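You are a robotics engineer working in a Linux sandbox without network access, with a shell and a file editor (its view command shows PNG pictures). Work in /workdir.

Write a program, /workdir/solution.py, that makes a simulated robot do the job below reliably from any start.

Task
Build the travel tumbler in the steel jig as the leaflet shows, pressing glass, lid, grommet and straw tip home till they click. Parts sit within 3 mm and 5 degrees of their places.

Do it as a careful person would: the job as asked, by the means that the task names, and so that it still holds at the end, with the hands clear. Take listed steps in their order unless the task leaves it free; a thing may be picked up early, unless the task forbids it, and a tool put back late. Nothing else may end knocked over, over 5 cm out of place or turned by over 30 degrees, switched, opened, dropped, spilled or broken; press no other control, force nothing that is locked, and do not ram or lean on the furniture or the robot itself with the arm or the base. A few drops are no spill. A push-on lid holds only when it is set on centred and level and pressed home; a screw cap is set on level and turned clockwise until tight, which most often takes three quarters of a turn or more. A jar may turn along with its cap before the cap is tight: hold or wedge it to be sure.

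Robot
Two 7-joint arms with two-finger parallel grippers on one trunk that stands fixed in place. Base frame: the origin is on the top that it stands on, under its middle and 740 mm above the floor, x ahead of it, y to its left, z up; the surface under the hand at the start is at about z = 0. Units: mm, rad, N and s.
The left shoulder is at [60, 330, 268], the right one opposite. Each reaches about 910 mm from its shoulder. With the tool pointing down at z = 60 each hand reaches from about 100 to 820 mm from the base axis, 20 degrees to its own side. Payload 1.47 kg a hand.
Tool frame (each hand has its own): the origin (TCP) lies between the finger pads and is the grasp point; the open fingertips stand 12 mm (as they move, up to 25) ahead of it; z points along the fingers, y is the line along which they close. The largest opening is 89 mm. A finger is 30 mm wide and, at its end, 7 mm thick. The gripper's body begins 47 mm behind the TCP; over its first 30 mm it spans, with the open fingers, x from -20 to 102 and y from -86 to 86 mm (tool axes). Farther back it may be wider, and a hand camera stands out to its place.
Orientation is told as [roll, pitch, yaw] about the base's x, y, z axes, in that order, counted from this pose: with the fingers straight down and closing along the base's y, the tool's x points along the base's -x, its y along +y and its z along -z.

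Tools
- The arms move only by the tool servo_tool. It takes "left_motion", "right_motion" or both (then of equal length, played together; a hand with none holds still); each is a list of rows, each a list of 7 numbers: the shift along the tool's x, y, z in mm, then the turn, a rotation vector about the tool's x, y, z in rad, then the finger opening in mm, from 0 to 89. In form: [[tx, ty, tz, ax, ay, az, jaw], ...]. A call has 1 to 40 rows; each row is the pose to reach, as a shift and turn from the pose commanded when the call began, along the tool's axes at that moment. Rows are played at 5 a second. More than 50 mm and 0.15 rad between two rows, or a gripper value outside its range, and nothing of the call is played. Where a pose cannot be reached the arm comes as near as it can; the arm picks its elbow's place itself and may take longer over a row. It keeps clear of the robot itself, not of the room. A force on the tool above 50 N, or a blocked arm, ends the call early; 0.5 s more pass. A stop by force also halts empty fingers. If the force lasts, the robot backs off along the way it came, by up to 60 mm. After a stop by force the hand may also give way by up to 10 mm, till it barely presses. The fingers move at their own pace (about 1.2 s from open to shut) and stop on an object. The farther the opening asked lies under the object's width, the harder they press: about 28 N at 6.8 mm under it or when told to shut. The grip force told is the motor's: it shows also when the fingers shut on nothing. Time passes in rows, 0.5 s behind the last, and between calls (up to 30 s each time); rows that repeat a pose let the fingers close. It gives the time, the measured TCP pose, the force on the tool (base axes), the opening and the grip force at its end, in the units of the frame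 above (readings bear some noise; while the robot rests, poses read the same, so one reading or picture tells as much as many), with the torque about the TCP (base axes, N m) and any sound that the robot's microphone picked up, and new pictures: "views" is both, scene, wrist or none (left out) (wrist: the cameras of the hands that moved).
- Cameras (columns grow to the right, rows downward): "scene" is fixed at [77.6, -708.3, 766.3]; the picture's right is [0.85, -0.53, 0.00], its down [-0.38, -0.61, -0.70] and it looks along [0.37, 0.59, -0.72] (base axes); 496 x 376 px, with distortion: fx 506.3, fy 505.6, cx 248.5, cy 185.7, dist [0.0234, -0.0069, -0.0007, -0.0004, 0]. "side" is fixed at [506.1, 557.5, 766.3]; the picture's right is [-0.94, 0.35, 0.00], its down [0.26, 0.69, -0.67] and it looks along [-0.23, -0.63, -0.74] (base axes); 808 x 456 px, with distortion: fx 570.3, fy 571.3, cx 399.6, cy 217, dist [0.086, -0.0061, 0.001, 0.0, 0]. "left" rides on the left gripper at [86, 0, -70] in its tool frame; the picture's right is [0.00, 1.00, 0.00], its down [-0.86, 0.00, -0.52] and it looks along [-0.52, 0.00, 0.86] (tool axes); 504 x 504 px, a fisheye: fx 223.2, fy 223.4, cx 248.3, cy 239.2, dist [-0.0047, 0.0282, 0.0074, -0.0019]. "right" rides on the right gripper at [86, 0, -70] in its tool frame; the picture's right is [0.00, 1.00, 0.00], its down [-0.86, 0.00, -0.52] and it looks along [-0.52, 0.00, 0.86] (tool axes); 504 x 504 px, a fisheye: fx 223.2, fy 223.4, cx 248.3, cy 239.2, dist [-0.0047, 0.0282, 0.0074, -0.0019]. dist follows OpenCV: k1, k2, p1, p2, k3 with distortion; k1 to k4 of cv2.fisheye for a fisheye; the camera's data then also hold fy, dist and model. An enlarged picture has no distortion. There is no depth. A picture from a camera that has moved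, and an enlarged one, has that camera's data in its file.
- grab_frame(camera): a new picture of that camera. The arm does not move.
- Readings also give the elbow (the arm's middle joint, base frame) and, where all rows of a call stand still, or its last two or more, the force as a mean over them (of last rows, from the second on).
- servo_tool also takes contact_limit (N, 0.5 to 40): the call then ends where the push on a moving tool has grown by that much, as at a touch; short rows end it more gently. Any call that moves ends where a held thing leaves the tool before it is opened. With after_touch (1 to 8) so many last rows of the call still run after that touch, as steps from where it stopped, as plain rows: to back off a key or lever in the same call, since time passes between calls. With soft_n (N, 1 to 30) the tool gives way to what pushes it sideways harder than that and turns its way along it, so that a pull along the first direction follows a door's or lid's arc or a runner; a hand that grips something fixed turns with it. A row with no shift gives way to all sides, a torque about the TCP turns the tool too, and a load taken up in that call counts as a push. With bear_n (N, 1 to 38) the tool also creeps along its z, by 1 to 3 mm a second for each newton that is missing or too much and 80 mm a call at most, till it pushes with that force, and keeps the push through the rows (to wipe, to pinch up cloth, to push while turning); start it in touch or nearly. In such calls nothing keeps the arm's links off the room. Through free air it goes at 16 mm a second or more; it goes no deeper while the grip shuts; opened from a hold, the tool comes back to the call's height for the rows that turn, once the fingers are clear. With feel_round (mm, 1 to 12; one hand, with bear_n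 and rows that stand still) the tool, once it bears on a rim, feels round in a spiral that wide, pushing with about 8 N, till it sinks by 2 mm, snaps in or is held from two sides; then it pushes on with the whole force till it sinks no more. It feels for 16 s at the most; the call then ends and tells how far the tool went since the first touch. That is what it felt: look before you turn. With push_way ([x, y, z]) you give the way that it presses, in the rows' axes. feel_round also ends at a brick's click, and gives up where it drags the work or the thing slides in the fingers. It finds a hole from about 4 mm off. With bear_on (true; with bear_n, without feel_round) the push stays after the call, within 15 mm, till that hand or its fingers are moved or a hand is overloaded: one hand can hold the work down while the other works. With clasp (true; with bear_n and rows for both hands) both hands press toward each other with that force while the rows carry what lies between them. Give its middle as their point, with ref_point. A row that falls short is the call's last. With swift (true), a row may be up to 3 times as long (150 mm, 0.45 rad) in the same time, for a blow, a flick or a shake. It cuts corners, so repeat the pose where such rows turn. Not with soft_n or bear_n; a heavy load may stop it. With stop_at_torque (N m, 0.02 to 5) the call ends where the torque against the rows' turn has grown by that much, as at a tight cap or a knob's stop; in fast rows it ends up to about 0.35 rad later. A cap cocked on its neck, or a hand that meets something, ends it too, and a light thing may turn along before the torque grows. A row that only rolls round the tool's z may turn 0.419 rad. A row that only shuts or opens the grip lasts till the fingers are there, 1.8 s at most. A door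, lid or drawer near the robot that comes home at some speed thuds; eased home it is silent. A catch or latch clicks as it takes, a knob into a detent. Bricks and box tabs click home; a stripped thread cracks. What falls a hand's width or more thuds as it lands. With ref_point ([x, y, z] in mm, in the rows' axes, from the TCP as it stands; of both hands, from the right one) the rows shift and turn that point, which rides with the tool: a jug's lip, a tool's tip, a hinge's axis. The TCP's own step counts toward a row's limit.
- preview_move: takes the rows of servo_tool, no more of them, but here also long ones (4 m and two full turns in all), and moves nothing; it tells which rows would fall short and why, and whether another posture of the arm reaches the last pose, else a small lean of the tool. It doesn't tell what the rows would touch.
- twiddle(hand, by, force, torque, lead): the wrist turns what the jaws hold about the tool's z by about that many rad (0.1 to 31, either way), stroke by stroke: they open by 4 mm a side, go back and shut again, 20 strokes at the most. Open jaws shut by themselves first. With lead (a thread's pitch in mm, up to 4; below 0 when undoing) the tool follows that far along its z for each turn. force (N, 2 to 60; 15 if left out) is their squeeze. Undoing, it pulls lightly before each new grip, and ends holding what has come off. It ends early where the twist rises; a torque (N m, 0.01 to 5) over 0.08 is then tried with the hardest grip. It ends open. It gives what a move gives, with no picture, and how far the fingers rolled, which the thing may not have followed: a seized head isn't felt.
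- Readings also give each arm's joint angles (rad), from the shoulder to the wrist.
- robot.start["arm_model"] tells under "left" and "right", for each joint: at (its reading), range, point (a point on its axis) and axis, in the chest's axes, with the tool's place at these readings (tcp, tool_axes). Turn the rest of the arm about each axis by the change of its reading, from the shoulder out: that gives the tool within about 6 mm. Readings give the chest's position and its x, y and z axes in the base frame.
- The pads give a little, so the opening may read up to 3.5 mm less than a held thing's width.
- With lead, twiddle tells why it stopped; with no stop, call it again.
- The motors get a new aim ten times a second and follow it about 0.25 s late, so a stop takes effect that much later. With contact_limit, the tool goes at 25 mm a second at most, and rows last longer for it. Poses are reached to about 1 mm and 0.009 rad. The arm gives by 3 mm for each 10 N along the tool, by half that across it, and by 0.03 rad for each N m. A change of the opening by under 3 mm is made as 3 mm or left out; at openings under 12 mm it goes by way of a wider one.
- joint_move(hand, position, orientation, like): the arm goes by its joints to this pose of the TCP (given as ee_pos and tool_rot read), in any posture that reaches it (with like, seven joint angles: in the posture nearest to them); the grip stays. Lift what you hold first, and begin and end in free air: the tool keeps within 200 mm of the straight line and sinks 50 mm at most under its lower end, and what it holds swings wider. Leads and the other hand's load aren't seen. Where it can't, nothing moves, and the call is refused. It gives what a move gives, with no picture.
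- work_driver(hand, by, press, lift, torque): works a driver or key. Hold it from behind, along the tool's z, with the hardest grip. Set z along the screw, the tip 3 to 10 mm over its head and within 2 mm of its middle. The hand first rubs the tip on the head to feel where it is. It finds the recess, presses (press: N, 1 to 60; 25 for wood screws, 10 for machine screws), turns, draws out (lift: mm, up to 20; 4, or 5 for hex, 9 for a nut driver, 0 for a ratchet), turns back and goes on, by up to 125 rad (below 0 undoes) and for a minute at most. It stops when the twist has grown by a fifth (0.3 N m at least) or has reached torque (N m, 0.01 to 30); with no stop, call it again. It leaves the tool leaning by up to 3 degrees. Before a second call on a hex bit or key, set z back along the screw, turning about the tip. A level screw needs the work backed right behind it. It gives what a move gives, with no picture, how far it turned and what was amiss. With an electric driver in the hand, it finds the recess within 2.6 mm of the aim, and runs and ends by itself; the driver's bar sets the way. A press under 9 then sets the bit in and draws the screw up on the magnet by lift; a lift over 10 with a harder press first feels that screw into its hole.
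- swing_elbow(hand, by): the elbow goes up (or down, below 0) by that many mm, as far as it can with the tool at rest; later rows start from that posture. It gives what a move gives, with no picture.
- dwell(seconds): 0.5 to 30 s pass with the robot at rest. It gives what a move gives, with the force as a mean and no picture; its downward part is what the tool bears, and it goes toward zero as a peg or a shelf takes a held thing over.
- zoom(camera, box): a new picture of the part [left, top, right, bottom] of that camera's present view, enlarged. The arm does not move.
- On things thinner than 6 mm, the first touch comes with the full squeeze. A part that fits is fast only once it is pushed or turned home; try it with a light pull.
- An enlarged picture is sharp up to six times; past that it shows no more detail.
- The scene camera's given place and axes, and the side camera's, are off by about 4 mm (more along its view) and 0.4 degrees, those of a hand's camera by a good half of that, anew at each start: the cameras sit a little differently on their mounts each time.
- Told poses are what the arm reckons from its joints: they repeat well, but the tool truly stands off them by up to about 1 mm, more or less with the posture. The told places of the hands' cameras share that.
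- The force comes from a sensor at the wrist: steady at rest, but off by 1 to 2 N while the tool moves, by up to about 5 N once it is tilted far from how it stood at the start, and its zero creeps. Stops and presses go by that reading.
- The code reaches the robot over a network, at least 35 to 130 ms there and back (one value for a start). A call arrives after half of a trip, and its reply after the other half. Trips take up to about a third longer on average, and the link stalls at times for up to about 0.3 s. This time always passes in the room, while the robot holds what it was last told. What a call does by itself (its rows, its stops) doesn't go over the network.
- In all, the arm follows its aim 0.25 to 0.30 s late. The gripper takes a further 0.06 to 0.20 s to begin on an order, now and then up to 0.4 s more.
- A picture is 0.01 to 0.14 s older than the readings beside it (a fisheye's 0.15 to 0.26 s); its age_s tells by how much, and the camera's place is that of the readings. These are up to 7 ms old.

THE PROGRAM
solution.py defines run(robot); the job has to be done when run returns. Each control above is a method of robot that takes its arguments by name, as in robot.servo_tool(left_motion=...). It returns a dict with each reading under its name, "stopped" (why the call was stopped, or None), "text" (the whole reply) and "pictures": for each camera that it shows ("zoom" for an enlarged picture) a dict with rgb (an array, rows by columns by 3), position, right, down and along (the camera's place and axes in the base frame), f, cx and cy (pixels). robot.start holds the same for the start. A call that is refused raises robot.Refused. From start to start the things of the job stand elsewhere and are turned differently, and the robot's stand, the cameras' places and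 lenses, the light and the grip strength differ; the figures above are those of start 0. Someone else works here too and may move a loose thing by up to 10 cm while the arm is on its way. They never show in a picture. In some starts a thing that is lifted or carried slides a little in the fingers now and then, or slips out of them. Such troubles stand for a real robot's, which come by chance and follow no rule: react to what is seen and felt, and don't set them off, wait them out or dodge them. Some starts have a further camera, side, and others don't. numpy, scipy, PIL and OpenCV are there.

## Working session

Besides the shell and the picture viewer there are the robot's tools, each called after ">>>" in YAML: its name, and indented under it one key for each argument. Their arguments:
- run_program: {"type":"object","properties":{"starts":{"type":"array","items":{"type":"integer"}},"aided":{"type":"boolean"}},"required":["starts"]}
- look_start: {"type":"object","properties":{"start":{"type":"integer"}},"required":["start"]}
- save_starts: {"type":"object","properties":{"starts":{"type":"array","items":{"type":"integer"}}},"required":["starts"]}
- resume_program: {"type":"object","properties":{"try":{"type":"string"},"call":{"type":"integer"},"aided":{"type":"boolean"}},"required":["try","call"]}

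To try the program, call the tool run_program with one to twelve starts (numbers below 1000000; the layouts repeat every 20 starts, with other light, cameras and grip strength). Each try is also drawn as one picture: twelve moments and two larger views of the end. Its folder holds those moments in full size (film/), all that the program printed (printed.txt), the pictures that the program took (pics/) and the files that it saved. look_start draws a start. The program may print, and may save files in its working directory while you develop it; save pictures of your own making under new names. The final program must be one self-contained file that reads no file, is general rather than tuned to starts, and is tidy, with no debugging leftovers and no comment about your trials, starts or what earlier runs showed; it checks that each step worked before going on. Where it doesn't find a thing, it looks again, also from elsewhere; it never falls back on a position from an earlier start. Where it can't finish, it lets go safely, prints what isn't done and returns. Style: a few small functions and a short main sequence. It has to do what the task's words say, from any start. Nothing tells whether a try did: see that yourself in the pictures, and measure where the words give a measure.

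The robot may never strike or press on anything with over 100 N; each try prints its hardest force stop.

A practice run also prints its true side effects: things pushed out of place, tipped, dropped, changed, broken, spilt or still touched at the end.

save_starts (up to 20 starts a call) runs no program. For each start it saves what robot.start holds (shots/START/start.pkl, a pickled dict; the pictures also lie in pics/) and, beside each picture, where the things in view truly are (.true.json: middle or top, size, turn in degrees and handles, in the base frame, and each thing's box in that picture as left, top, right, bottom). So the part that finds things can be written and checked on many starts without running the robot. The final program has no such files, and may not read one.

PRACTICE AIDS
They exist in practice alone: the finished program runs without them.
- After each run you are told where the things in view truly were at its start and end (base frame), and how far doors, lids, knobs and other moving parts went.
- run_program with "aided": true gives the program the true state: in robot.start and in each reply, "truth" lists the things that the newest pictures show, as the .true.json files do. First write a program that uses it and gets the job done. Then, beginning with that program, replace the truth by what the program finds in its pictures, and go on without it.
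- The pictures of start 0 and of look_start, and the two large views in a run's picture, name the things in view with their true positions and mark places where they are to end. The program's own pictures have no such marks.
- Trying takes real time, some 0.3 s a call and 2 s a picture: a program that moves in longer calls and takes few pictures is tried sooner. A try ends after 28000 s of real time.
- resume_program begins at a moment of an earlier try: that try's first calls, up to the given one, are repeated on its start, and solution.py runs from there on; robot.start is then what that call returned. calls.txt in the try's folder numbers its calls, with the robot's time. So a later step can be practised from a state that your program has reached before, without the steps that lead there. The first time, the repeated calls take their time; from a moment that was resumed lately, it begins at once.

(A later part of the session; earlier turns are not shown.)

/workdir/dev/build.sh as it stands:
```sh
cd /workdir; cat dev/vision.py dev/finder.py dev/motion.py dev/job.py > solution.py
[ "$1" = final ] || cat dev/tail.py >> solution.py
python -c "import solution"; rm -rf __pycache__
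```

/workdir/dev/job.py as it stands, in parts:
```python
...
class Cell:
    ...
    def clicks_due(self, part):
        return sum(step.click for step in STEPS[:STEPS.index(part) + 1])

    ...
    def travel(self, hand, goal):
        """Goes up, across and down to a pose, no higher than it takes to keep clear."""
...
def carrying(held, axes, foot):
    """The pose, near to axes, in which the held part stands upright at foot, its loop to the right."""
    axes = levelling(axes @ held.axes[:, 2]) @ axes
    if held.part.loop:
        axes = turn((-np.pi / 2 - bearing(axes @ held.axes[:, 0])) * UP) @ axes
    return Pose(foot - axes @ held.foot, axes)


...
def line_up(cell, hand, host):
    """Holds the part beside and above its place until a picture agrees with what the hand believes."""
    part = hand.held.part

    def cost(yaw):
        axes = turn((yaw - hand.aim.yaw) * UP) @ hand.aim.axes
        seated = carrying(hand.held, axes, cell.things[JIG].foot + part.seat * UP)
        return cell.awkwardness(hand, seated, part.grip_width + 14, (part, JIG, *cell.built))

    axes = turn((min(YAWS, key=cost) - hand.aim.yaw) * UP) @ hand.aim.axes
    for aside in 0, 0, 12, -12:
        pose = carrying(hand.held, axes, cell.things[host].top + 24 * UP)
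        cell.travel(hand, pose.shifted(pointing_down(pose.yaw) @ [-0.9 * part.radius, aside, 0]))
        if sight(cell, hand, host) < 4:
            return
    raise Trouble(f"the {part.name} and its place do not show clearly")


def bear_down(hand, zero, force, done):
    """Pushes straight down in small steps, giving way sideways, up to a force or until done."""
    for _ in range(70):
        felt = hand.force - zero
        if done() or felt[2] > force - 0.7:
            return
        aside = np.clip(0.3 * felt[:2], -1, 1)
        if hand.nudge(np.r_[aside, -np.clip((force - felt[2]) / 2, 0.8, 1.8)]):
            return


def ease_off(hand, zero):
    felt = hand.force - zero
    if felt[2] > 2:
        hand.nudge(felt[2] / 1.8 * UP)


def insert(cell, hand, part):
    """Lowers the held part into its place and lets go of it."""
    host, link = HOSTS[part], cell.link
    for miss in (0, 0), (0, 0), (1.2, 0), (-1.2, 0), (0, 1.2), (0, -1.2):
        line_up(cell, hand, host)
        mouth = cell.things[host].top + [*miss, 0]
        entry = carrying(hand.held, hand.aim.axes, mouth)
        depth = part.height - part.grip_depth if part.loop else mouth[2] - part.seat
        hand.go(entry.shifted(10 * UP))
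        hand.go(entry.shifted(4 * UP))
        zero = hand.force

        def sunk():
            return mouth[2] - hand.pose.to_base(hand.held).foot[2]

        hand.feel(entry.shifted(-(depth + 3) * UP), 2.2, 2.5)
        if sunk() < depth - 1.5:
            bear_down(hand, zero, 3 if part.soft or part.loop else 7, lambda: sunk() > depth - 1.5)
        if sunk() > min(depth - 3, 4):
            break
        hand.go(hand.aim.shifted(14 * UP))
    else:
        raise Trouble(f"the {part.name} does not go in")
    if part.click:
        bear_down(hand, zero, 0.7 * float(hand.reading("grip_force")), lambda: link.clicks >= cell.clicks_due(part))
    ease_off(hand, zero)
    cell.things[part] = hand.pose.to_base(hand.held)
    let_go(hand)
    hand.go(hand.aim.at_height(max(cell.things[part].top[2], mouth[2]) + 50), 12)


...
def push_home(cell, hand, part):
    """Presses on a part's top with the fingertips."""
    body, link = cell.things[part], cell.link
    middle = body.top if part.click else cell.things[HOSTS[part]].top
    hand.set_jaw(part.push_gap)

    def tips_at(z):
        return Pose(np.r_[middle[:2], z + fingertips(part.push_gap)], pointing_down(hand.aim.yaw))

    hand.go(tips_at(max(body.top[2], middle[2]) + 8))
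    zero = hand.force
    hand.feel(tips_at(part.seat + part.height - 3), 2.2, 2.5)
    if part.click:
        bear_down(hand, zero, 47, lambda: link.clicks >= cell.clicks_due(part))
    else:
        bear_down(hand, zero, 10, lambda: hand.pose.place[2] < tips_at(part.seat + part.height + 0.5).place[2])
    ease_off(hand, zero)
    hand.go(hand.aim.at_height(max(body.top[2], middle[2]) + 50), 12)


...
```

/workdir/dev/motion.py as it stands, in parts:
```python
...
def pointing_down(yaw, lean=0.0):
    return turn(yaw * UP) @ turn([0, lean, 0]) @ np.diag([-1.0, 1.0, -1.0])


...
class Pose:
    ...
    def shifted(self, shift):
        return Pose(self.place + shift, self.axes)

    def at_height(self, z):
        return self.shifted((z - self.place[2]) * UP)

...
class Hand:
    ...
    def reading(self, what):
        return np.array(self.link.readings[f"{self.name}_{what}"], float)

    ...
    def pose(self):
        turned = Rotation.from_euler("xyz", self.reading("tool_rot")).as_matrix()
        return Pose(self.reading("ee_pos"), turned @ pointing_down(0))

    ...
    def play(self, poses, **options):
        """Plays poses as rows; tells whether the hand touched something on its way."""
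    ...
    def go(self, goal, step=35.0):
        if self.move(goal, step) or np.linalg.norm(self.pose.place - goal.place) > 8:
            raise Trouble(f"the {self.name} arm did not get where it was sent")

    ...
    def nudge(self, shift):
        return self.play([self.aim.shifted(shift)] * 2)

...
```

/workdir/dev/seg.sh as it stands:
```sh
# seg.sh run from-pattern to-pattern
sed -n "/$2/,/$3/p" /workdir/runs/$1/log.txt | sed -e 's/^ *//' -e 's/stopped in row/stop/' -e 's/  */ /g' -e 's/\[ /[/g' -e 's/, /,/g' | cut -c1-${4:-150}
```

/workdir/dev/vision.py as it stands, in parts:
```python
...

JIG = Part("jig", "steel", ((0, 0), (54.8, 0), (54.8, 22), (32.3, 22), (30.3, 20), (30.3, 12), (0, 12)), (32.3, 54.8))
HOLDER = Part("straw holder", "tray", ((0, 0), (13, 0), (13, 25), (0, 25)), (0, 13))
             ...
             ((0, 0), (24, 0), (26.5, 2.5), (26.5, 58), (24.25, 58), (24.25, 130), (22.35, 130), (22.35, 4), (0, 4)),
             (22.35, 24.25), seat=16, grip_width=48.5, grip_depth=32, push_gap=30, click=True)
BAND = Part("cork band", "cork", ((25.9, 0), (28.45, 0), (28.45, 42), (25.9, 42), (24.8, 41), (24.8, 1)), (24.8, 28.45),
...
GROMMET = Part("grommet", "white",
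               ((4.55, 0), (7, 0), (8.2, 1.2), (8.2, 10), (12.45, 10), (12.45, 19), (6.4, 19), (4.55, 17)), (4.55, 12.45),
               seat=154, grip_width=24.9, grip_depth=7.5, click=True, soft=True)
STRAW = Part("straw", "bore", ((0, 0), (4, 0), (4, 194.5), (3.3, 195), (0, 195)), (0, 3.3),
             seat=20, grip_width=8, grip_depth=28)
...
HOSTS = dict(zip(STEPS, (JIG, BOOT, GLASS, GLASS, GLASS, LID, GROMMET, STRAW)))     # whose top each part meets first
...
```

View /workdir/tmp/m.png

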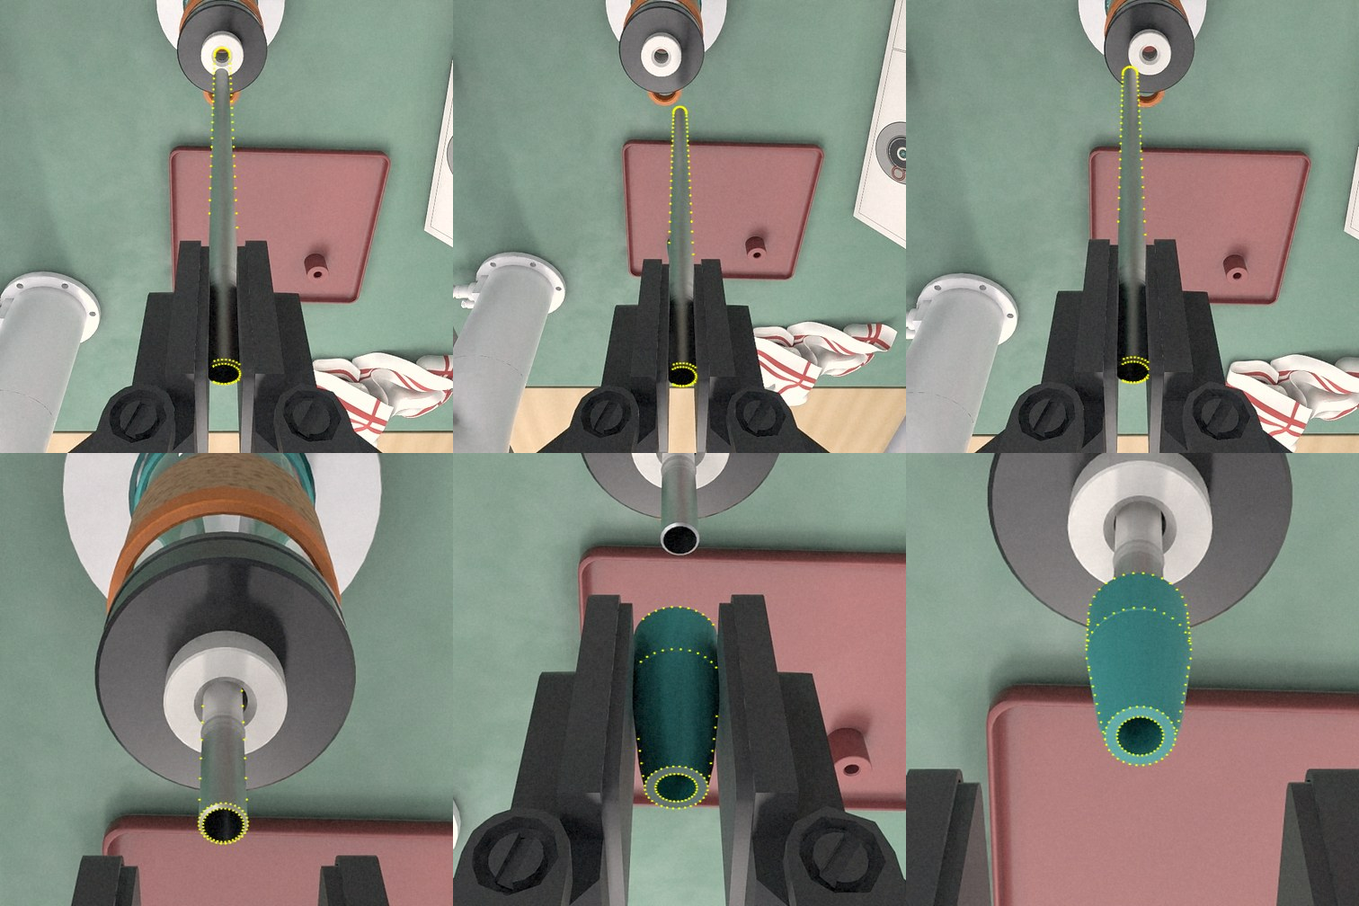

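```bash
cd /workdir; sh dev/seg.sh 015_start2 'insert left glass' 'install left cork' 130; sh dev/seg.sh 015_start2 'insert right lid' 'install right grommet' 130
```

```text
> insert left glass call 77
> line_up left boot call 77
. l 3 t158 [379.0,345.2,198.1] [-0.1 -0.1 90.1] F [0.1,-0.2,-1.1] gap 47.9 27.0 
. l 10 t160 [278.2,73.8,197.8] [-0.1 -0.2 90.1] F [0.2,-0.2,-0.9] gap 47.9 27.4 
. l 4 t162 [279.0,73.6,185.6] [-0.1 -0.2 90.1] F [-0.1,-0.3,-1.0] gap 47.9 27.8 
> sight left boot call 80
fit glass m0.73 mid [279.2 74.6 129.2] moved [0.1 0.6 0.3] tilt [-0. -0.1] ERR [0.2 1.6 0.2] T 0 100.0 #81 0.4s
fit boot m0.54 mid [278.8 49.3 26.5] moved [-0.1 -0.5 0.1] tilt [-0. 0.5] ERR [-0.2 1.3 0.5] T 0 114.0 #81 0.1s
< sight 0.72
. l 2 t164 [278.5,48.4,171.8] [-0.1 -0.2 90.1] F [0.1,-0.3,-1.2] gap 47.9 27.7 
. l 2 t164 [278.8,48.5,166.1] [-0.1 -0.2 90.1] F [0.1,-0.4,-1.0] gap 47.9 27.9 
. l 16 t168 [279.1,48.4,139.2] [-0.1 -0.2 90.1] F [-0.1,0.0,0.7] gap 47.9 27.4 stop 15 (left hand)
> bear_down left 7 call 84
. l 2 t169 [279.2,48.3,139.2] [-0.1 -0.2 90.1] F [-0.2,0.1,2.8] gap 47.9 27.3 
. l 2 t170 [279.2,48.1,139.1] [-0.1 -0.2 90.2] F [-0.8,0.9,7.0] gap 47.9 27.8 
> bear_down left 19.46 call 86
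. l 2 t171 [279.5,47.8,139.0] [-0.1 -0.2 90.2] F [-1.4,1.4,10.5] gap 47.9 28.2 
. l 2 t172 [279.5,48.0,138.9] [-0.1 0. 90.1] F [-1.6,0.7,11.9] gap 47.9 27.6 
. l 2 t173 [279.3,47.7,138.8] [-0.3 0.1 90.1] F [-1.3,1.0,15.3] gap 47.9 27.5 
. l 2 t174 [279.4,47.3,138.6] [-0.3 0.2 90.1] F [-2.3,1.5,18.6] gap 47.9 27.8 
. l 2 t176 [276.8,50.5,139.5] [-0.1 -0.2 90.1] F [0.2,-0.5,-1.0] gap 47.9 27.2 
. l 3 t177 [276.9,50.5,139.5] [-0.1 -0.2 90.2] F [0.0,-0.2,0.1] gap 64.4 0.1 
. l 6 t179 [277.1,50.3,198.5] [-0.1 -0.2 90.2] F [0.1,-0.2,0.0] gap 64.4 0.0 
> push_home left glass call 93
. l 3 t181 [277.2,50.2,198.5] [-0.1 -0.2 90.2] F [0.1,-0.3,0.0] gap 30.4 0.1 
. l 2 t182 [277.0,51.3,180.8] [-0.1 -0.2 90.2] F [-0.1,-0.4,0.3] gap 30.4 0.0 
. l 7 t184 [277.4,51.4,171.8] [-0.1 -0.2 90.2] F [0.1,-0.2,1.2] gap 30.4 0.0 stop 6 (left hand)
> bear_down left 47 call 96
. l 2 t185 [277.6,51.1,171.7] [-0.1 -0.1 90.2] F [-0.3,0.2,4.0] gap 30.4 1.0 
. l 2 t186 [277.4,50.9,171.6] [-0.1 -0.1 90.2] F [-0.3,0.0,5.9] gap 30.4 1.1 
. l 2 t187 [278.1,50.5,171.5] [-0.1 0. 90.1] F [-1.1,0.5,9.6] gap 30.4 0.8 
. l 2 t188 [277.9,50.1,171.3] [-0.2 0. 90.2] F [-0.8,1.1,12.9] gap 30.7 1.3 
. l 2 t190 [277.6,49.9,171.4] [-0.1 -0.1 89.9] F [-3.4,2.2,18.4] gap 27.7 5.5 
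. l 2 t191 [276.8,50.2,169.7] [-0.1 0.3 89.9] F [-4.1,2.0,19.6] gap 29.7 6.3 heard: snap
. l 2 t192 [275.0,53.0,171.4] [-0.2 -0.1 89.9] F [-0.1,-0.2,0.0] gap 24.4 0.1 stop 2 (left hand): the held thing left the tool; th
. l 4 t194 [274.9,53.3,198.4] [-0.2 0. 89.9] F [-0.1,-0.3,0.1] gap 30.0 0.0 
> seated left glass call 104
fit glass m0.88 mid [279.1 49.4 81.7] moved [0.3 -0. 0.7] tilt [-0.1 -0.1] ERR [0.1 1.4 0.7] T 0 100.0 #105 0.4s
< seated True
> install left cork band call 105
> insert right lid call 150
> line_up right glass call 150
. r 7 t296 [392.1,-156.9,207.5] [-0.1 -0.1 -90. ] F [0.1,0.4,-0.4] gap 54.8 27.4 
. r 8 t299 [279.7,24.0,206.6] [-0.1 -0.1 -90. ] F [0.1,0.2,-0.2] gap 54.8 27.7 
> sight right glass call 152
fit lid m0.84 mid [279.1 24. 183.5] moved [-0.6 -0.5 -0.1] tilt [-0.1 0.2] ERR [-0.9 -1. 0.5] T 0 88.0 #153 0.2s
fit glass m0.81 mid [278.1 47.4 81.9] moved [-1.5 -1.7 0.2] tilt [-0.1 -0.2] ERR [-0.9 -0.6 0.9] T 0 100.0 #153 0.2s
< sight 2.24
. r 2 t300 [278.6,47.1,193.6] [-0.1 -0.2 -90. ] F [0.0,0.3,-0.1] gap 54.8 27.7 
. r 2 t301 [278.5,47.5,187.2] [0. -0.1 -90. ] F [0.2,0.4,-0.3] gap 54.8 27.3 
. r 9 t303 [278.3,47.4,175.4] [-0.1 -0.2 -90. ] F [0.2,0.4,0.6] gap 54.8 27.4 stop 7 (right hand)
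> bear_down right 7 call 156
. r 2 t304 [278.6,47.8,175.3] [0. -0.1 -90. ] F [0.2,-0.1,3.6] gap 54.8 27.0 
. r 2 t306 [278.6,47.8,175.3] [0. -0.1 -90. ] F [0.3,-0.1,5.2] gap 54.8 27.5 
. r 2 t307 [279.2,47.6,175.2] [0. 0. -90.] F [-0.3,0.0,6.7] gap 54.8 27.3 
> bear_down right 19.11 call 159
. r 2 t308 [279.4,48.3,175.2] [0. 0.1 -90. ] F [-0.6,-0.8,10.2] gap 54.8 27.9 
. r 2 t309 [279.2,47.8,175.2] [0. 0.3 -90. ] F [-0.6,0.0,11.3] gap 54.8 27.1 
. r 2 t310 [279.2,48.9,175.3] [0.1 0.3 -90. ] F [-0.9,-1.0,14.7] gap 54.8 27.0 
. r 2 t311 [279.3,49.3,175.0] [0.2 0.7 -90. ] F [-0.7,-1.3,17.6] gap 54.8 27.3 
. r 2 t312 [279.4,49.0,175.1] [0.2 0.7 -90. ] F [-1.1,-0.9,17.5] gap 54.8 27.6 
. r 2 t313 [279.2,48.6,175.0] [0.3 0.9 -90. ] F [-0.8,-0.4,18.2] gap 54.8 27.5 
. r 2 t314 [277.5,45.9,175.7] [0.1 0.4 -90. ] F [0.8,1.7,3.4] gap 54.8 27.8 
. r 3 t316 [276.9,44.0,172.5] [-0.2 0. -90. ] F [0.2,0.6,0.1] gap 71.0 0.0 
. r 5 t317 [277.2,44.6,216.4] [-0.2 0. -90. ] F [0.2,0.4,0.1] gap 71.0 0.1 
> push_home right lid call 168
. r 3 t320 [277.1,44.7,216.3] [-0.2 0. -90. ] F [0.2,0.5,0.1] gap 0.0 21.2 
. r 2 t320 [276.7,45.7,198.7] [-0.2 0. -90. ] F [0.2,0.4,0.0] gap 0.0 21.1 
. r 7 t322 [277.2,46.4,190.0] [-0.2 0. -90. ] F [0.0,0.1,1.0] gap 0.0 22.0 stop 6 (right hand)
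> bear_down right 47 call 171
. r 2 t324 [277.4,46.6,189.9] [-0.1 0. -90. ] F [-0.2,-0.1,3.7] gap 0.0 21.1 
. r 2 t324 [277.3,46.5,189.8] [-0.1 0.1 -90. ] F [-0.2,-0.2,5.1] gap 0.0 21.7 
. r 2 t326 [277.5,46.9,189.7] [0. 0.2 -90. ] F [-0.4,-0.7,8.2] gap 0.0 22.1 
. r 2 t327 [277.5,46.9,189.7] [0. 0.3 -90. ] F [-0.5,-1.0,11.2] gap 0.0 22.0 
. r 2 t328 [277.4,47.1,189.6] [0.1 0.3 -90. ] F [-0.4,-1.3,14.2] gap 0.0 22.3 
. r 2 t329 [277.8,46.9,189.5] [0.1 0.5 -90. ] F [-1.3,-0.9,15.7] gap 0.0 22.1 
. r 2 t330 [277.3,47.0,189.0] [0.2 0.7 -90. ] F [-0.8,-1.2,18.4] gap 0.0 21.8 
. r 2 t331 [277.0,46.8,188.6] [0.3 0.3 -90. ] F [-0.8,-2.3,21.2] gap 0.0 22.1 heard: snap
. r 2 t332 [275.5,44.0,189.1] [0. 0.2 -90. ] F [0.4,1.5,3.3] gap 0.0 20.3 
. r 4 t333 [275.3,44.0,216.5] [-0.1 -0.1 -90. ] F [0.2,0.5,0.0] gap 0.0 21.2 
> seated right lid call 181
fit lid m0.88 mid [277.9 48.2 151.3] moved [-0.1 1. 0.8] tilt [0. 0.1] ERR [-1.1 -0.8 0.3] T 0 83.0 #182 0.2s
< seated True
> install right grommet call 182
```

```bash
cd /workdir; sh dev/seg.sh 015_start2 'insert right grommet' 'install right straw ' 130;  sh dev/seg.sh 015_start2 'insert right straw tip' 'END' 130
```

```text
> insert right grommet call 190
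> line_up right lid call 190
. r 8 t354 [282.2,-154.5,226.2] [-0.1 0. -90. ] F [0.1,0.3,-0.1] gap 19.1 7.3 
. r 7 t356 [278.1,38.0,225.4] [-0.1 -0.4 -89.9] F [0.1,0.5,0.0] gap 19.1 7.1 
> sight right lid call 192
fit grommet m0.74 mid [277.5 38.4 199. ] moved [-0.5 0.6 1.2] tilt [-0. -0.6] ERR [-0.5 -0.6 1. ] T 0 90.0 #193 0.1s
fit lid m0.87 mid [277.8 48.2 151.4] moved [-0.1 -0.1 0.1] tilt [0. 0.1] ERR [-1.2 -0.8 0.4] T 0 83.0 #193 0.1s
< sight 1.39
. r 2 t358 [278.4,47.7,210.6] [-0.3 -1.4 -90. ] F [-0.1,0.6,-0.1] gap 23.8 19.9 
. r 2 t359 [278.5,47.8,204.2] [-0.3 -1.4 -90. ] F [0.0,0.4,0.0] gap 23.8 19.5 
. r 10 t362 [278.6,48.5,192.2] [-0.3 -1.3 -90. ] F [0.2,0.4,0.9] gap 23.8 20.4 stop 9 (right hand)
> bear_down right 3 call 196
. r 2 t363 [278.6,48.6,192.0] [-0.3 -1.3 -90. ] F [0.0,0.4,2.4] gap 23.8 19.9 
> bear_down right 13.93 call 197
. r 2 t364 [278.6,49.2,191.8] [-0.1 -1. -90. ] F [0.0,0.2,5.8] gap 23.8 20.0 
. r 2 t365 [278.6,49.5,191.7] [-0.1 -0.9 -90. ] F [-0.4,-0.2,7.5] gap 23.8 19.8 
. r 2 t366 [278.5,49.7,191.6] [0. -0.8 -90. ] F [-0.2,-0.2,10.4] gap 23.8 20.2 
. r 2 t367 [279.3,49.7,191.5] [0.1 -0.7 -89.9] F [-1.1,-0.4,13.4] gap 23.8 20.4 
. r 2 t368 [278.3,48.3,192.2] [-0.1 -1.1 -90. ] F [-0.1,0.7,3.2] gap 23.8 19.5 
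. r 3 t370 [278.3,48.0,191.0] [-0.1 -1.1 -90. ] F [-0.1,0.3,0.2] gap 41.2 0.0 
. r 4 t371 [278.0,47.7,226.0] [-0.1 -1. -90. ] F [0.0,0.7,-0.2] gap 41.2 0.1 
> push_home right grommet call 204
. r 3 t373 [278.1,47.9,224.9] [-0.1 -1.1 -90. ] F [0.1,0.6,-0.1] gap 0.0 15.8 
. r 2 t374 [277.0,48.1,207.7] [0. -0.2 -90. ] F [0.0,0.7,0.1] gap 0.0 16.0 
. r 8 t376 [277.7,48.7,199.0] [0. -0.1 -90. ] F [0.2,0.6,0.8] gap 0.0 21.2 stop 7 (right hand)
> bear_down right 47 call 207
. r 2 t377 [278.0,49.2,198.9] [0. -0.1 -90. ] F [0.1,0.3,3.6] gap 0.0 21.9 
. r 2 t378 [278.1,49.3,198.7] [0.1 0. -90. ] F [0.2,0.2,5.2] gap 0.0 22.2 
. r 2 t379 [278.8,49.3,198.7] [0.1 0.1 -90. ] F [-0.6,0.2,7.9] gap 0.0 21.4 
. r 2 t380 [278.8,49.7,198.6] [0.2 0.3 -90. ] F [-0.3,-0.2,10.8] gap 0.0 21.7 
. r 2 t381 [279.1,49.4,197.7] [0.2 0.2 -90. ] F [-0.9,-0.2,13.4] gap 0.0 22.1 heard: snap
. r 2 t382 [277.5,48.0,198.2] [0. -0.1 -90. ] F [0.5,1.0,1.4] gap 0.0 15.5 
. r 4 t384 [277.2,47.8,225.2] [0. -0.1 -90. ] F [-0.1,0.5,-0.3] gap 0.0 15.8 
> seated right grommet call 214
fit grommet m0.85 mid [278. 48.7 164.8] moved [0.2 0.5 1.3] tilt [-0.6 -1.8] ERR [-1. -0.3 0.8] T 0 90.0 #215 0.1s
< seated True
> install right straw call 215
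> insert right straw tip call 250
> line_up right straw call 250
. r 10 t457 [279.7,-245.2,271.3] [0. -0.2 -90. ] F [0.4,0.5,0.2] gap 14.9 18.8 
. r 10 t459 [276.6,43.7,270.4] [0. -0.2 -90. ] F [0.2,0.5,-0.1] gap 14.9 18.8 
> sight right straw call 252
fit straw tip m0.83 mid [276.2 42.9 256.1] moved [-0.4 -0.6 0.1] tilt [-0.3 0.4] ERR [-0.8 -1.1 0.1] T 0 88.0 #253 0.1s
fit straw m1.00 mid [277.4 48.2 119.1] moved [0.6 -1.6 0.2] tilt [-0.1 0.3] ERR [-0.6 -0.8 1.1] T 0 84.0 #253 0.1s
< sight 0.70
. r 2 t461 [277.8,48.3,256.5] [-0.4 0.1 -90. ] F [0.2,0.6,0.0] gap 14.9 18.9 
. r 2 t462 [277.8,50.0,251.1] [-0.4 0.2 -90. ] F [0.3,0.6,0.1] gap 14.9 19.0 
. r 11 t464 [278.2,50.1,241.9] [-0.4 0.1 -90. ] F [0.4,0.8,-0.2] gap 14.9 18.4 stop 7 (right hand)
> bear_down right 7 call 256
. r 2 t465 [277.8,49.6,241.7] [-0.3 0.2 -90. ] F [0.2,0.7,2.3] gap 14.9 19.5 
. r 2 t466 [277.6,49.6,239.8] [-0.4 0.2 -90. ] F [0.2,0.7,2.9] gap 14.9 18.7 
. r 2 t467 [277.8,50.3,239.1] [-0.3 0.3 -90. ] F [0.0,0.8,5.1] gap 14.9 19.3 
. r 2 t468 [277.6,50.1,238.9] [-0.3 0.3 -90. ] F [0.0,1.0,5.5] gap 14.9 18.2 
. r 2 t469 [278.2,50.5,238.4] [-0.3 0.3 -90. ] F [0.2,0.6,6.5] gap 14.9 18.8 
> bear_down right 13.16 call 261
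. r 2 t470 [278.3,50.7,238.0] [-0.2 0.4 -90. ] F [0.2,0.7,8.0] gap 14.9 18.8 
. r 2 t471 [278.4,51.0,237.4] [-0.2 0.4 -90. ] F [0.3,0.6,9.2] gap 14.9 18.8 
. r 2 t472 [278.2,50.6,234.0] [-0.2 0.4 -90. ] F [0.3,0.5,6.7] gap 14.9 18.3 heard: snap
. r 2 t473 [277.7,49.9,234.4] [-0.3 0.2 -90. ] F [0.4,0.7,3.0] gap 14.9 18.3 
. r 3 t475 [277.5,49.8,233.4] [-0.3 0.2 -90. ] F [0.0,0.7,0.0] gap 30.7 0.2 
. r 6 t477 [277.4,49.6,286.2] [-0.3 0.2 -90. ] F [0.0,0.6,-0.1] gap 30.7 0.1 
> seated right straw tip call 267
fit straw tip m0.89 mid [277.5 48.9 220. ] moved [0.2 0.2 1. ] tilt [0.2 1.7] ERR [-0.5 -1.1 -0. ] T 2 88.0 #268 0.1s
< seated True
. r 3 t478 [277.6,50.0,329.3] [-0.3 0.2 -90. ] F [0.3,0.8,0.0] gap 30.7 0.0 
. r 17 t482 [349.9,-481.1,331.0] [0. -0.2 -90. ] F [0.4,1.0,0.1] gap 30.7 0.0 
END real 592 cpu 13 clicks 4
```

```bash
cd /workdir; python - <<'E'
import re
v=open('dev/vision.py').read()
v=v.replace('((0, 0), (54.8, 0), (54.8, 22), (32.3, 22), (30.3, 20), (30.3, 12), (0, 12)), (32.3, 54.8))','((0, 0), (54.4, 0), (54.4, 22), (32.1, 22), (30.1, 20), (30.1, 12), (0, 12)), (32.1, 54.4))')
v=v.replace('grip_depth=32, push_gap=30','grip_depth=32, push_gap=38')
open('dev/vision.py','w').write(v)
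j=open('dev/job.py').read()
j=j.replace('''        cell.travel(hand, pose.shifted(pointing_down(pose.yaw) @ [-0.9 * part.radius, aside, 0]))
''','''        peek = [54, 44 + aside / 3, 0] if part is STRAW else [-0.9 * part.radius, aside, 0]
        cell.travel(hand, pose.shifted(pointing_down(pose.yaw) @ peek))
''')
a=j.index('def bear_down'); b=j.index('def insert')
j=j[:a]+'''def bear_down(hand, line, zero, force, done):
    """Pushes down along the line through a pose in small steps, up to a force or until done."""
    for _ in range(70):
        felt = hand.force - zero
        if done() or felt[2] > force - 0.7:
            return
        aside = np.clip(0.3 * felt + 0.5 * (line.place - hand.pose.place), -1.2, 1.2)
        if hand.nudge(np.r_[aside[:2], -np.clip((force - felt[2]) / 2, 0.8, 1.8)]):
            return


def ease_off(hand, line):
    hand.play([line.at_height(hand.pose.place[2] + 0.3)] * 2)


'''+j[b:]
j=j.replace("bear_down(hand, zero, 3 if","bear_down(hand, entry, zero, 3 if")
j=j.replace('''    if part.click:
        bear_down(hand, zero, 0.7 * float(hand.reading("grip_force")), lambda: link.clicks >= cell.clicks_due(part))
    ease_off(hand, zero)
''','''    if host is STRAW:
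        entry = carrying(hand.held, hand.aim.axes, cell.things[GROMMET].top)
    if part.click:
        bear_down(hand, entry, zero, 0.8 * float(hand.reading("grip_force")), lambda: link.clicks >= cell.clicks_due(part))
    ease_off(hand, entry)
''')
j=j.replace('''    middle = body.top if part.click else cell.things[HOSTS[part]].top
''','''    middle = cell.things[HOSTS[part]].top
''')
j=j.replace("bear_down(hand, zero, 47,","bear_down(hand, tips_at(0), zero, 47,").replace("bear_down(hand, zero, 10,","bear_down(hand, tips_at(0), zero, 10,")
j=j.replace('''    ease_off(hand, zero)
    hand.go(hand.aim.at_height(max(body.top''','''    ease_off(hand, tips_at(0))
    hand.go(hand.aim.at_height(max(body.top''')
open('dev/job.py','w').write(j)
E
sh dev/build.sh; grep -n 'ease_off\|bear_down' dev/job.py
```

```text
255:def bear_down(hand, line, zero, force, done):
266:def ease_off(hand, line):
287:            bear_down(hand, entry, zero, 3 if part.soft or part.loop else 7, lambda: sunk() > depth - 1.5)
296:        bear_down(hand, entry, zero, 0.8 * float(hand.reading("grip_force")), lambda: link.clicks >= cell.clicks_due(part))
297:    ease_off(hand, entry)
321:        bear_down(hand, tips_at(0), zero, 47, lambda: link.clicks >= cell.clicks_due(part))
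323:        bear_down(hand, tips_at(0), zero, 10, lambda: hand.pose.place[2] < tips_at(part.seat + part.height + 0.5).place[2])
324:    ease_off(hand, tips_at(0))
```

>>> run_program:
  starts: [5,1,3,9,0,4]
  aided: true

```text
start 5: the program ran to its end; ended at 462 s after 251 calls; force stops 0; side effects: none; picture: runs/016_start5/film.png
truly, at the start (base frame, mm): steel jig middle [362.0, 47.0, 11.0], turned -152.0 degrees; silicone boot middle [290.0, 215.0, 19.0], turned 85.0 degrees; cork band middle [400.0, 206.0, 26.0], turned 85.0 degrees; carry ring middle [298.0, 307.0, 11.0], turned 145.0 degrees; long steel straw middle [391.0, -257.0, 103.0], turned 87.0 degrees; slim tumbler glass middle [407.0, 300.0, 70.0], turned 85.0 degrees; tumbler lid middle [395.0, -165.0, 19.0], turned 87.0 degrees; straw grommet middle [285.0, -160.0, 15.0], turned 87.0 degrees; straw tip middle [281.0, -252.0, 21.0], turned 87.0 degrees; red lid tray middle [338.0, -210.0, 15.0], turned -93.0 degrees; tumbler leaflet middle [592.0, 63.0, 133.0], turned -90.0 degrees; red body tray middle [349.0, 257.0, 7.0], turned -95.0 degrees; tea towel middle [490.0, -499.0, 23.0], its own corners [[623.0, -412.0, 22.0], [606.0, -496.0, 1.0], [393.0, -536.0, 1.0], [514.0, -472.0, 45.0]], 24% lying open
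truly, at the end (base frame, mm): steel jig middle [362.0, 47.0, 11.0], turned -152.0 degrees; silicone boot middle [362.0, 48.0, 26.0], turned 71.0 degrees; cork band middle [362.0, 48.0, 95.0], turned 86.0 degrees; carry ring middle [362.0, 37.0, 122.0], turned -93.0 degrees; long steel straw middle [362.0, 48.0, 118.0], turned 86.0 degrees; slim tumbler glass middle [362.0, 48.0, 81.0], turned 87.0 degrees; tumbler lid middle [362.0, 48.0, 151.0], turned 88.0 degrees; straw grommet middle [362.0, 48.0, 164.0], turned 90.0 degrees; straw tip middle [362.0, 48.0, 220.0], turned 87.0 degrees; tea towel middle [490.0, -499.0, 23.0], its own corners [[623.0, -412.0, 22.0], [606.0, -496.0, 1.0], [393.0, -536.0, 1.0], [514.0, -472.0, 45.0]], 24% lying open; red body tray middle [349.0, 257.0, 7.0], turned -95.0 degrees; red lid tray middle [338.0, -210.0, 15.0], turned -93.0 degrees

start 1: the program ran to its end; ended at 241 s after 121 calls; force stops 0; side effects: none; picture: runs/016_start1/film.png
truly, at the start (base frame, mm): steel jig middle [200.0, 73.0, 11.0], turned 96.0 degrees; silicone boot middle [232.0, 242.0, 19.0], turned 91.0 degrees; cork band middle [342.0, 244.0, 26.0], turned 91.0 degrees; carry ring middle [230.0, 335.0, 11.0], turned 151.0 degrees; long steel straw middle [349.0, -251.0, 103.0], turned 91.0 degrees; slim tumbler glass middle [340.0, 338.0, 70.0], turned 91.0 degrees; tumbler lid middle [348.0, -159.0, 19.0], turned 91.0 degrees; straw grommet middle [238.0, -160.0, 15.0], turned 91.0 degrees; straw tip middle [239.0, -252.0, 21.0], turned 91.0 degrees; red lid tray middle [294.0, -207.0, 15.0], turned -89.0 degrees; tumbler leaflet middle [563.0, 52.0, 133.0], turned -91.0 degrees; tea towel middle [440.0, -499.0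, 23.0], its own corners [[573.0, -412.0, 22.0], [556.0, -496.0, 1.0], [343.0, -536.0, 1.0], [464.0, -472.0, 45.0]], 24% lying open; red body tray middle [286.0, 290.0, 7.0], turned -89.0 degrees
truly, at the end (base frame, mm): steel jig middle [200.0, 73.0, 11.0], turned 96.0 degrees; silicone boot middle [201.0, 73.0, 26.0], turned 150.0 degrees; cork band middle [342.0, 244.0, 26.0], turned 91.0 degrees; carry ring middle [230.0, 335.0, 11.0], turned 151.0 degrees; long steel straw middle [349.0, -251.0, 103.0], turned 91.0 degrees; slim tumbler glass middle [201.0, 73.0, 81.0], turned 91.0 degrees; tumbler lid middle [348.0, -159.0, 19.0], turned 91.0 degrees; straw grommet middle [238.0, -160.0, 15.0], turned 91.0 degrees; straw tip middle [239.0, -252.0, 21.0], turned 91.0 degrees; red body tray middle [286.0, 290.0, 7.0], turned -89.0 degrees; tea towel middle [440.0, -499.0, 23.0], its own corners [[573.0, -412.0, 22.0], [556.0, -496.0, 1.0], [343.0, -536.0, 1.0], [464.0, -472.0, 45.0]], 24% lying open; red lid tray middle [294.0, -207.0, 15.0], turned -89.0 degrees; tumbler leaflet middle [563.0, 52.0, 133.0], turned -91.0 degrees
Trying again: the boot is not where it was
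Stopped: the left arm did not get where it was sent. Not done: glass, cork band, carry ring, lid, grommet, straw, straw tip

start 3: the program ran to its end; ended at 243 s after 129 calls; force stops 0; side effects: tumbler loop is still touched; picture: runs/016_start3/film.png
truly, at the start (base frame, mm): steel jig middle [226.0, 146.0, 11.0], turned 136.0 degrees; silicone boot middle [232.0, 347.0, 19.0], turned 93.0 degrees; cork band middle [342.0, 352.0, 26.0], turned 93.0 degrees; carry ring middle [228.0, 439.0, 11.0], turned 153.0 degrees; long steel straw middle [357.0, -187.0, 103.0], turned 91.0 degrees; slim tumbler glass middle [337.0, 446.0, 70.0], turned 93.0 degrees; tumbler lid middle [356.0, -95.0, 19.0], turned 91.0 degrees; straw grommet middle [246.0, -96.0, 15.0], turned 91.0 degrees; straw tip middle [247.0, -188.0, 21.0], turned 91.0 degrees; tumbler leaflet middle [548.0, 171.0, 133.0], turned -95.0 degrees; red body tray middle [285.0, 396.0, 7.0], turned -87.0 degrees; red lid tray middle [302.0, -142.0, 15.0], turned -89.0 degrees; tea towel middle [440.0, -399.0, 23.0], its own corners [[573.0, -312.0, 22.0], [556.0, -396.0, 1.0], [343.0, -436.0, 1.0], [463.0, -372.0, 45.0]], 24% lying open
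truly, at the end (base frame, mm): steel jig middle [226.0, 146.0, 11.0], turned 136.0 degrees; silicone boot middle [227.0, 145.0, 26.0], turned 46.0 degrees; cork band middle [227.0, 145.0, 95.0], turned 100.0 degrees; carry ring middle [198.0, 142.0, 171.0], turned -93.0 degrees; long steel straw middle [357.0, -187.0, 103.0], turned 91.0 degrees; slim tumbler glass middle [227.0, 145.0, 81.0], turned 93.0 degrees; tumbler lid middle [356.0, -95.0, 19.0], turned 91.0 degrees; straw grommet middle [246.0, -96.0, 15.0], turned 91.0 degrees; straw tip middle [247.0, -188.0, 21.0], turned 91.0 degrees; red body tray middle [285.0, 396.0, 7.0], turned -87.0 degrees; tea towel middle [440.0, -399.0, 23.0], its own corners [[573.0, -312.0, 22.0], [556.0, -396.0, 1.0], [343.0, -436.0, 1.0], [463.0, -372.0, 45.0]], 24% lying open; tumbler leaflet middle [548.0, 171.0, 133.0], turned -95.0 degrees; red lid tray middle [302.0, -142.0, 15.0], turned -89.0 degrees
Trying again: the carry ring and its place do not show clearly
Stopped: the carry ring and its place do not show clearly. Not done: carry ring, lid, grommet, straw, straw tip

start 9: the program ran to its end; ended at 541 s after 300 calls; force stops 0; side effects: none; picture: runs/016_start9/film.png
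truly, at the start (base frame, mm): steel jig middle [295.0, -93.0, 11.0], turned 87.0 degrees; silicone boot middle [247.0, 142.0, 19.0], turned 89.0 degrees; cork band middle [357.0, 139.0, 26.0], turned 89.0 degrees; carry ring middle [250.0, 235.0, 11.0], turned 149.0 degrees; long steel straw middle [357.0, -375.0, 103.0], turned 96.0 degrees; slim tumbler glass middle [360.0, 233.0, 70.0], turned 89.0 degrees; tumbler lid middle [348.0, -284.0, 19.0], turned 96.0 degrees; straw grommet middle [238.0, -295.0, 15.0], turned 96.0 degrees; straw tip middle [247.0, -386.0, 21.0], turned 96.0 degrees; tumbler leaflet middle [545.0, -111.0, 133.0], turned -88.0 degrees; tea towel middle [440.0, -599.0, 23.0], its own corners [[573.0, -512.0, 22.0], [556.0, -596.0, 1.0], [343.0, -636.0, 1.0], [464.0, -572.0, 45.0]], 24% lying open; red lid tray middle [298.0, -336.0, 15.0], turned -84.0 degrees; red body tray middle [304.0, 187.0, 7.0], turned -91.0 degrees
truly, at the end (base frame, mm): steel jig middle [295.0, -93.0, 11.0], turned 87.0 degrees; silicone boot middle [296.0, -92.0, 26.0], turned 57.0 degrees; cork band middle [295.0, -92.0, 95.0], turned 85.0 degrees; carry ring middle [296.0, -103.0, 122.0], turned -90.0 degrees; long steel straw middle [295.0, -93.0, 118.0], turned 98.0 degrees; slim tumbler glass middle [296.0, -92.0, 81.0], turned 89.0 degrees; tumbler lid middle [296.0, -92.0, 151.0], turned 100.0 degrees; straw grommet middle [296.0, -92.0, 164.0], turned 173.0 degrees; straw tip middle [295.0, -93.0, 219.0], turned 85.0 degrees; tea towel middle [440.0, -599.0, 23.0], its own corners [[573.0, -512.0, 22.0], [556.0, -596.0, 1.0], [343.0, -636.0, 1.0], [464.0, -572.0, 45.0]], 24% lying open; red lid tray middle [298.0, -336.0, 15.0], turned -84.0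 degrees; red body tray middle [304.0, 187.0, 7.0], turned -91.0 degrees
Trying again: the fingers missed the boot
Trying again: the fingers met something beside the carry ring

start 0: the program ran to its end; ended at 232 s after 112 calls; force stops 0; side effects: none; picture: runs/016_start0/film.png
truly, at the start (base frame, mm): steel jig middle [343.0, -47.0, 11.0], turned 84.0 degrees; silicone boot middle [262.0, 152.0, 19.0], turned 71.0 degrees; cork band middle [366.0, 116.0, 26.0], turned 71.0 degrees; carry ring middle [292.0, 239.0, 11.0], turned 131.0 degrees; long steel straw middle [385.0, -354.0, 103.0], turned 88.0 degrees; slim tumbler glass middle [396.0, 205.0, 70.0], turned 71.0 degrees; tumbler lid middle [388.0, -262.0, 19.0], turned 88.0 degrees; straw grommet middle [278.0, -259.0, 15.0], turned 88.0 degrees; straw tip middle [276.0, -351.0, 21.0], turned 88.0 degrees; tumbler leaflet middle [590.0, -89.0, 133.0], turned -90.0 degrees; tea towel middle [490.0, -599.0, 23.0], its own corners [[623.0, -512.0, 22.0], [606.0, -596.0, 1.0], [393.0, -636.0, 1.0], [514.0, -572.0, 45.0]], 24% lying open; red lid tray middle [332.0, -308.0, 15.0], turned -92.0 degrees; red body tray middle [329.0, 178.0, 7.0], turned -109.0 degrees
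truly, at the end (base frame, mm): steel jig middle [343.0, -47.0, 11.0], turned 84.0 degrees; silicone boot middle [258.0, 151.0, 19.0], turned 71.0 degrees; cork band middle [366.0, 116.0, 26.0], turned 71.0 degrees; carry ring middle [292.0, 239.0, 11.0], turned 131.0 degrees; long steel straw middle [385.0, -354.0, 103.0], turned 88.0 degrees; slim tumbler glass middle [396.0, 205.0, 70.0], turned 71.0 degrees; tumbler lid middle [388.0, -262.0, 19.0], turned 88.0 degrees; straw grommet middle [278.0, -259.0, 15.0], turned 88.0 degrees; straw tip middle [276.0, -351.0, 21.0], turned 88.0 degrees; red body tray middle [329.0, 178.0, 7.0], turned -109.0 degrees; tea towel middle [490.0, -599.0, 23.0], its own corners [[623.0, -512.0, 22.0], [606.0, -596.0, 1.0], [393.0, -636.0, 1.0], [514.0, -572.0, 45.0]], 24% lying open; red lid tray middle [332.0, -308.0, 15.0], turned -92.0 degrees; tumbler leaflet middle [590.0, -89.0, 133.0], turned -90.0 degrees
Trying again: the fingers missed the boot
Trying again: the fingers missed the boot
Trying again: the fingers missed the boot
Trying again: the fingers missed the boot
Stopped: the boot could not be taken. Not done: boot, glass, cork band, carry ring, lid, grommet, straw, straw tip

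start 4: the program ran to its end; ended at 388 s after 201 calls; force stops 0; side effects: tumbler glass is still touched; tumbler loop is still touched; picture: runs/016_start4/film.png
truly, at the start (base frame, mm): steel jig middle [286.0, -123.0, 11.0], turned -170.0 degrees; silicone boot middle [288.0, 133.0, 19.0], turned 84.0 degrees; cork band middle [397.0, 122.0, 26.0], turned 84.0 degrees; carry ring middle [297.0, 226.0, 11.0], turned 144.0 degrees; long steel straw middle [406.0, -378.0, 103.0], turned 91.0 degrees; slim tumbler glass middle [407.0, 215.0, 70.0], turned 84.0 degrees; tumbler lid middle [405.0, -286.0, 19.0], turned 91.0 degrees; straw grommet middle [295.0, -287.0, 15.0], turned 91.0 degrees; straw tip middle [296.0, -379.0, 21.0], turned 91.0 degrees; tumbler leaflet middle [605.0, -32.0, 133.0], turned -88.0 degrees; tea towel middle [490.0, -599.0, 23.0], its own corners [[623.0, -512.0, 22.0], [606.0, -596.0, 1.0], [393.0, -636.0, 1.0], [514.0, -572.0, 45.0]], 24% lying open; red body tray middle [347.0, 174.0, 7.0], turned -96.0 degrees; red lid tray middle [351.0, -334.0, 15.0], turned -89.0 degrees
truly, at the end (base frame, mm): steel jig middle [286.0, -123.0, 11.0], turned -170.0 degrees; silicone boot middle [285.0, -122.0, 53.0], turned 70.0 degrees; cork band middle [285.0, -122.0, 122.0], turned 85.0 degrees; carry ring middle [285.0, -135.0, 166.0], turned -90.0 degrees; long steel straw middle [406.0, -378.0, 103.0], turned 91.0 degrees; slim tumbler glass middle [285.0, -123.0, 108.0], turned 84.0 degrees; tumbler lid middle [405.0, -286.0, 19.0], turned 91.0 degrees; straw grommet middle [295.0, -287.0, 15.0], turned 91.0 degrees; straw tip middle [296.0, -379.0, 21.0], turned 91.0 degrees; red lid tray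 middle [351.0, -334.0, 15.0], turned -89.0 degrees; tumbler leaflet middle [605.0, -32.0, 133.0], turned -88.0 degrees; red body tray middle [347.0, 174.0, 7.0], turned -96.0 degrees; tea towel middle [490.0, -599.0, 23.0], its own corners [[623.0, -512.0, 22.0], [606.0, -596.0, 1.0], [393.0, -636.0, 1.0], [514.0, -572.0, 45.0]], 24% lying open
Trying again: the fingers missed the boot
Trying again: the fingers missed the boot
Trying again: the fingers missed the boot
Trying again: the cork band is not where it was
Stopped: the left arm did not get where it was sent. Not done: carry ring, lid, grommet, straw, straw tip
```

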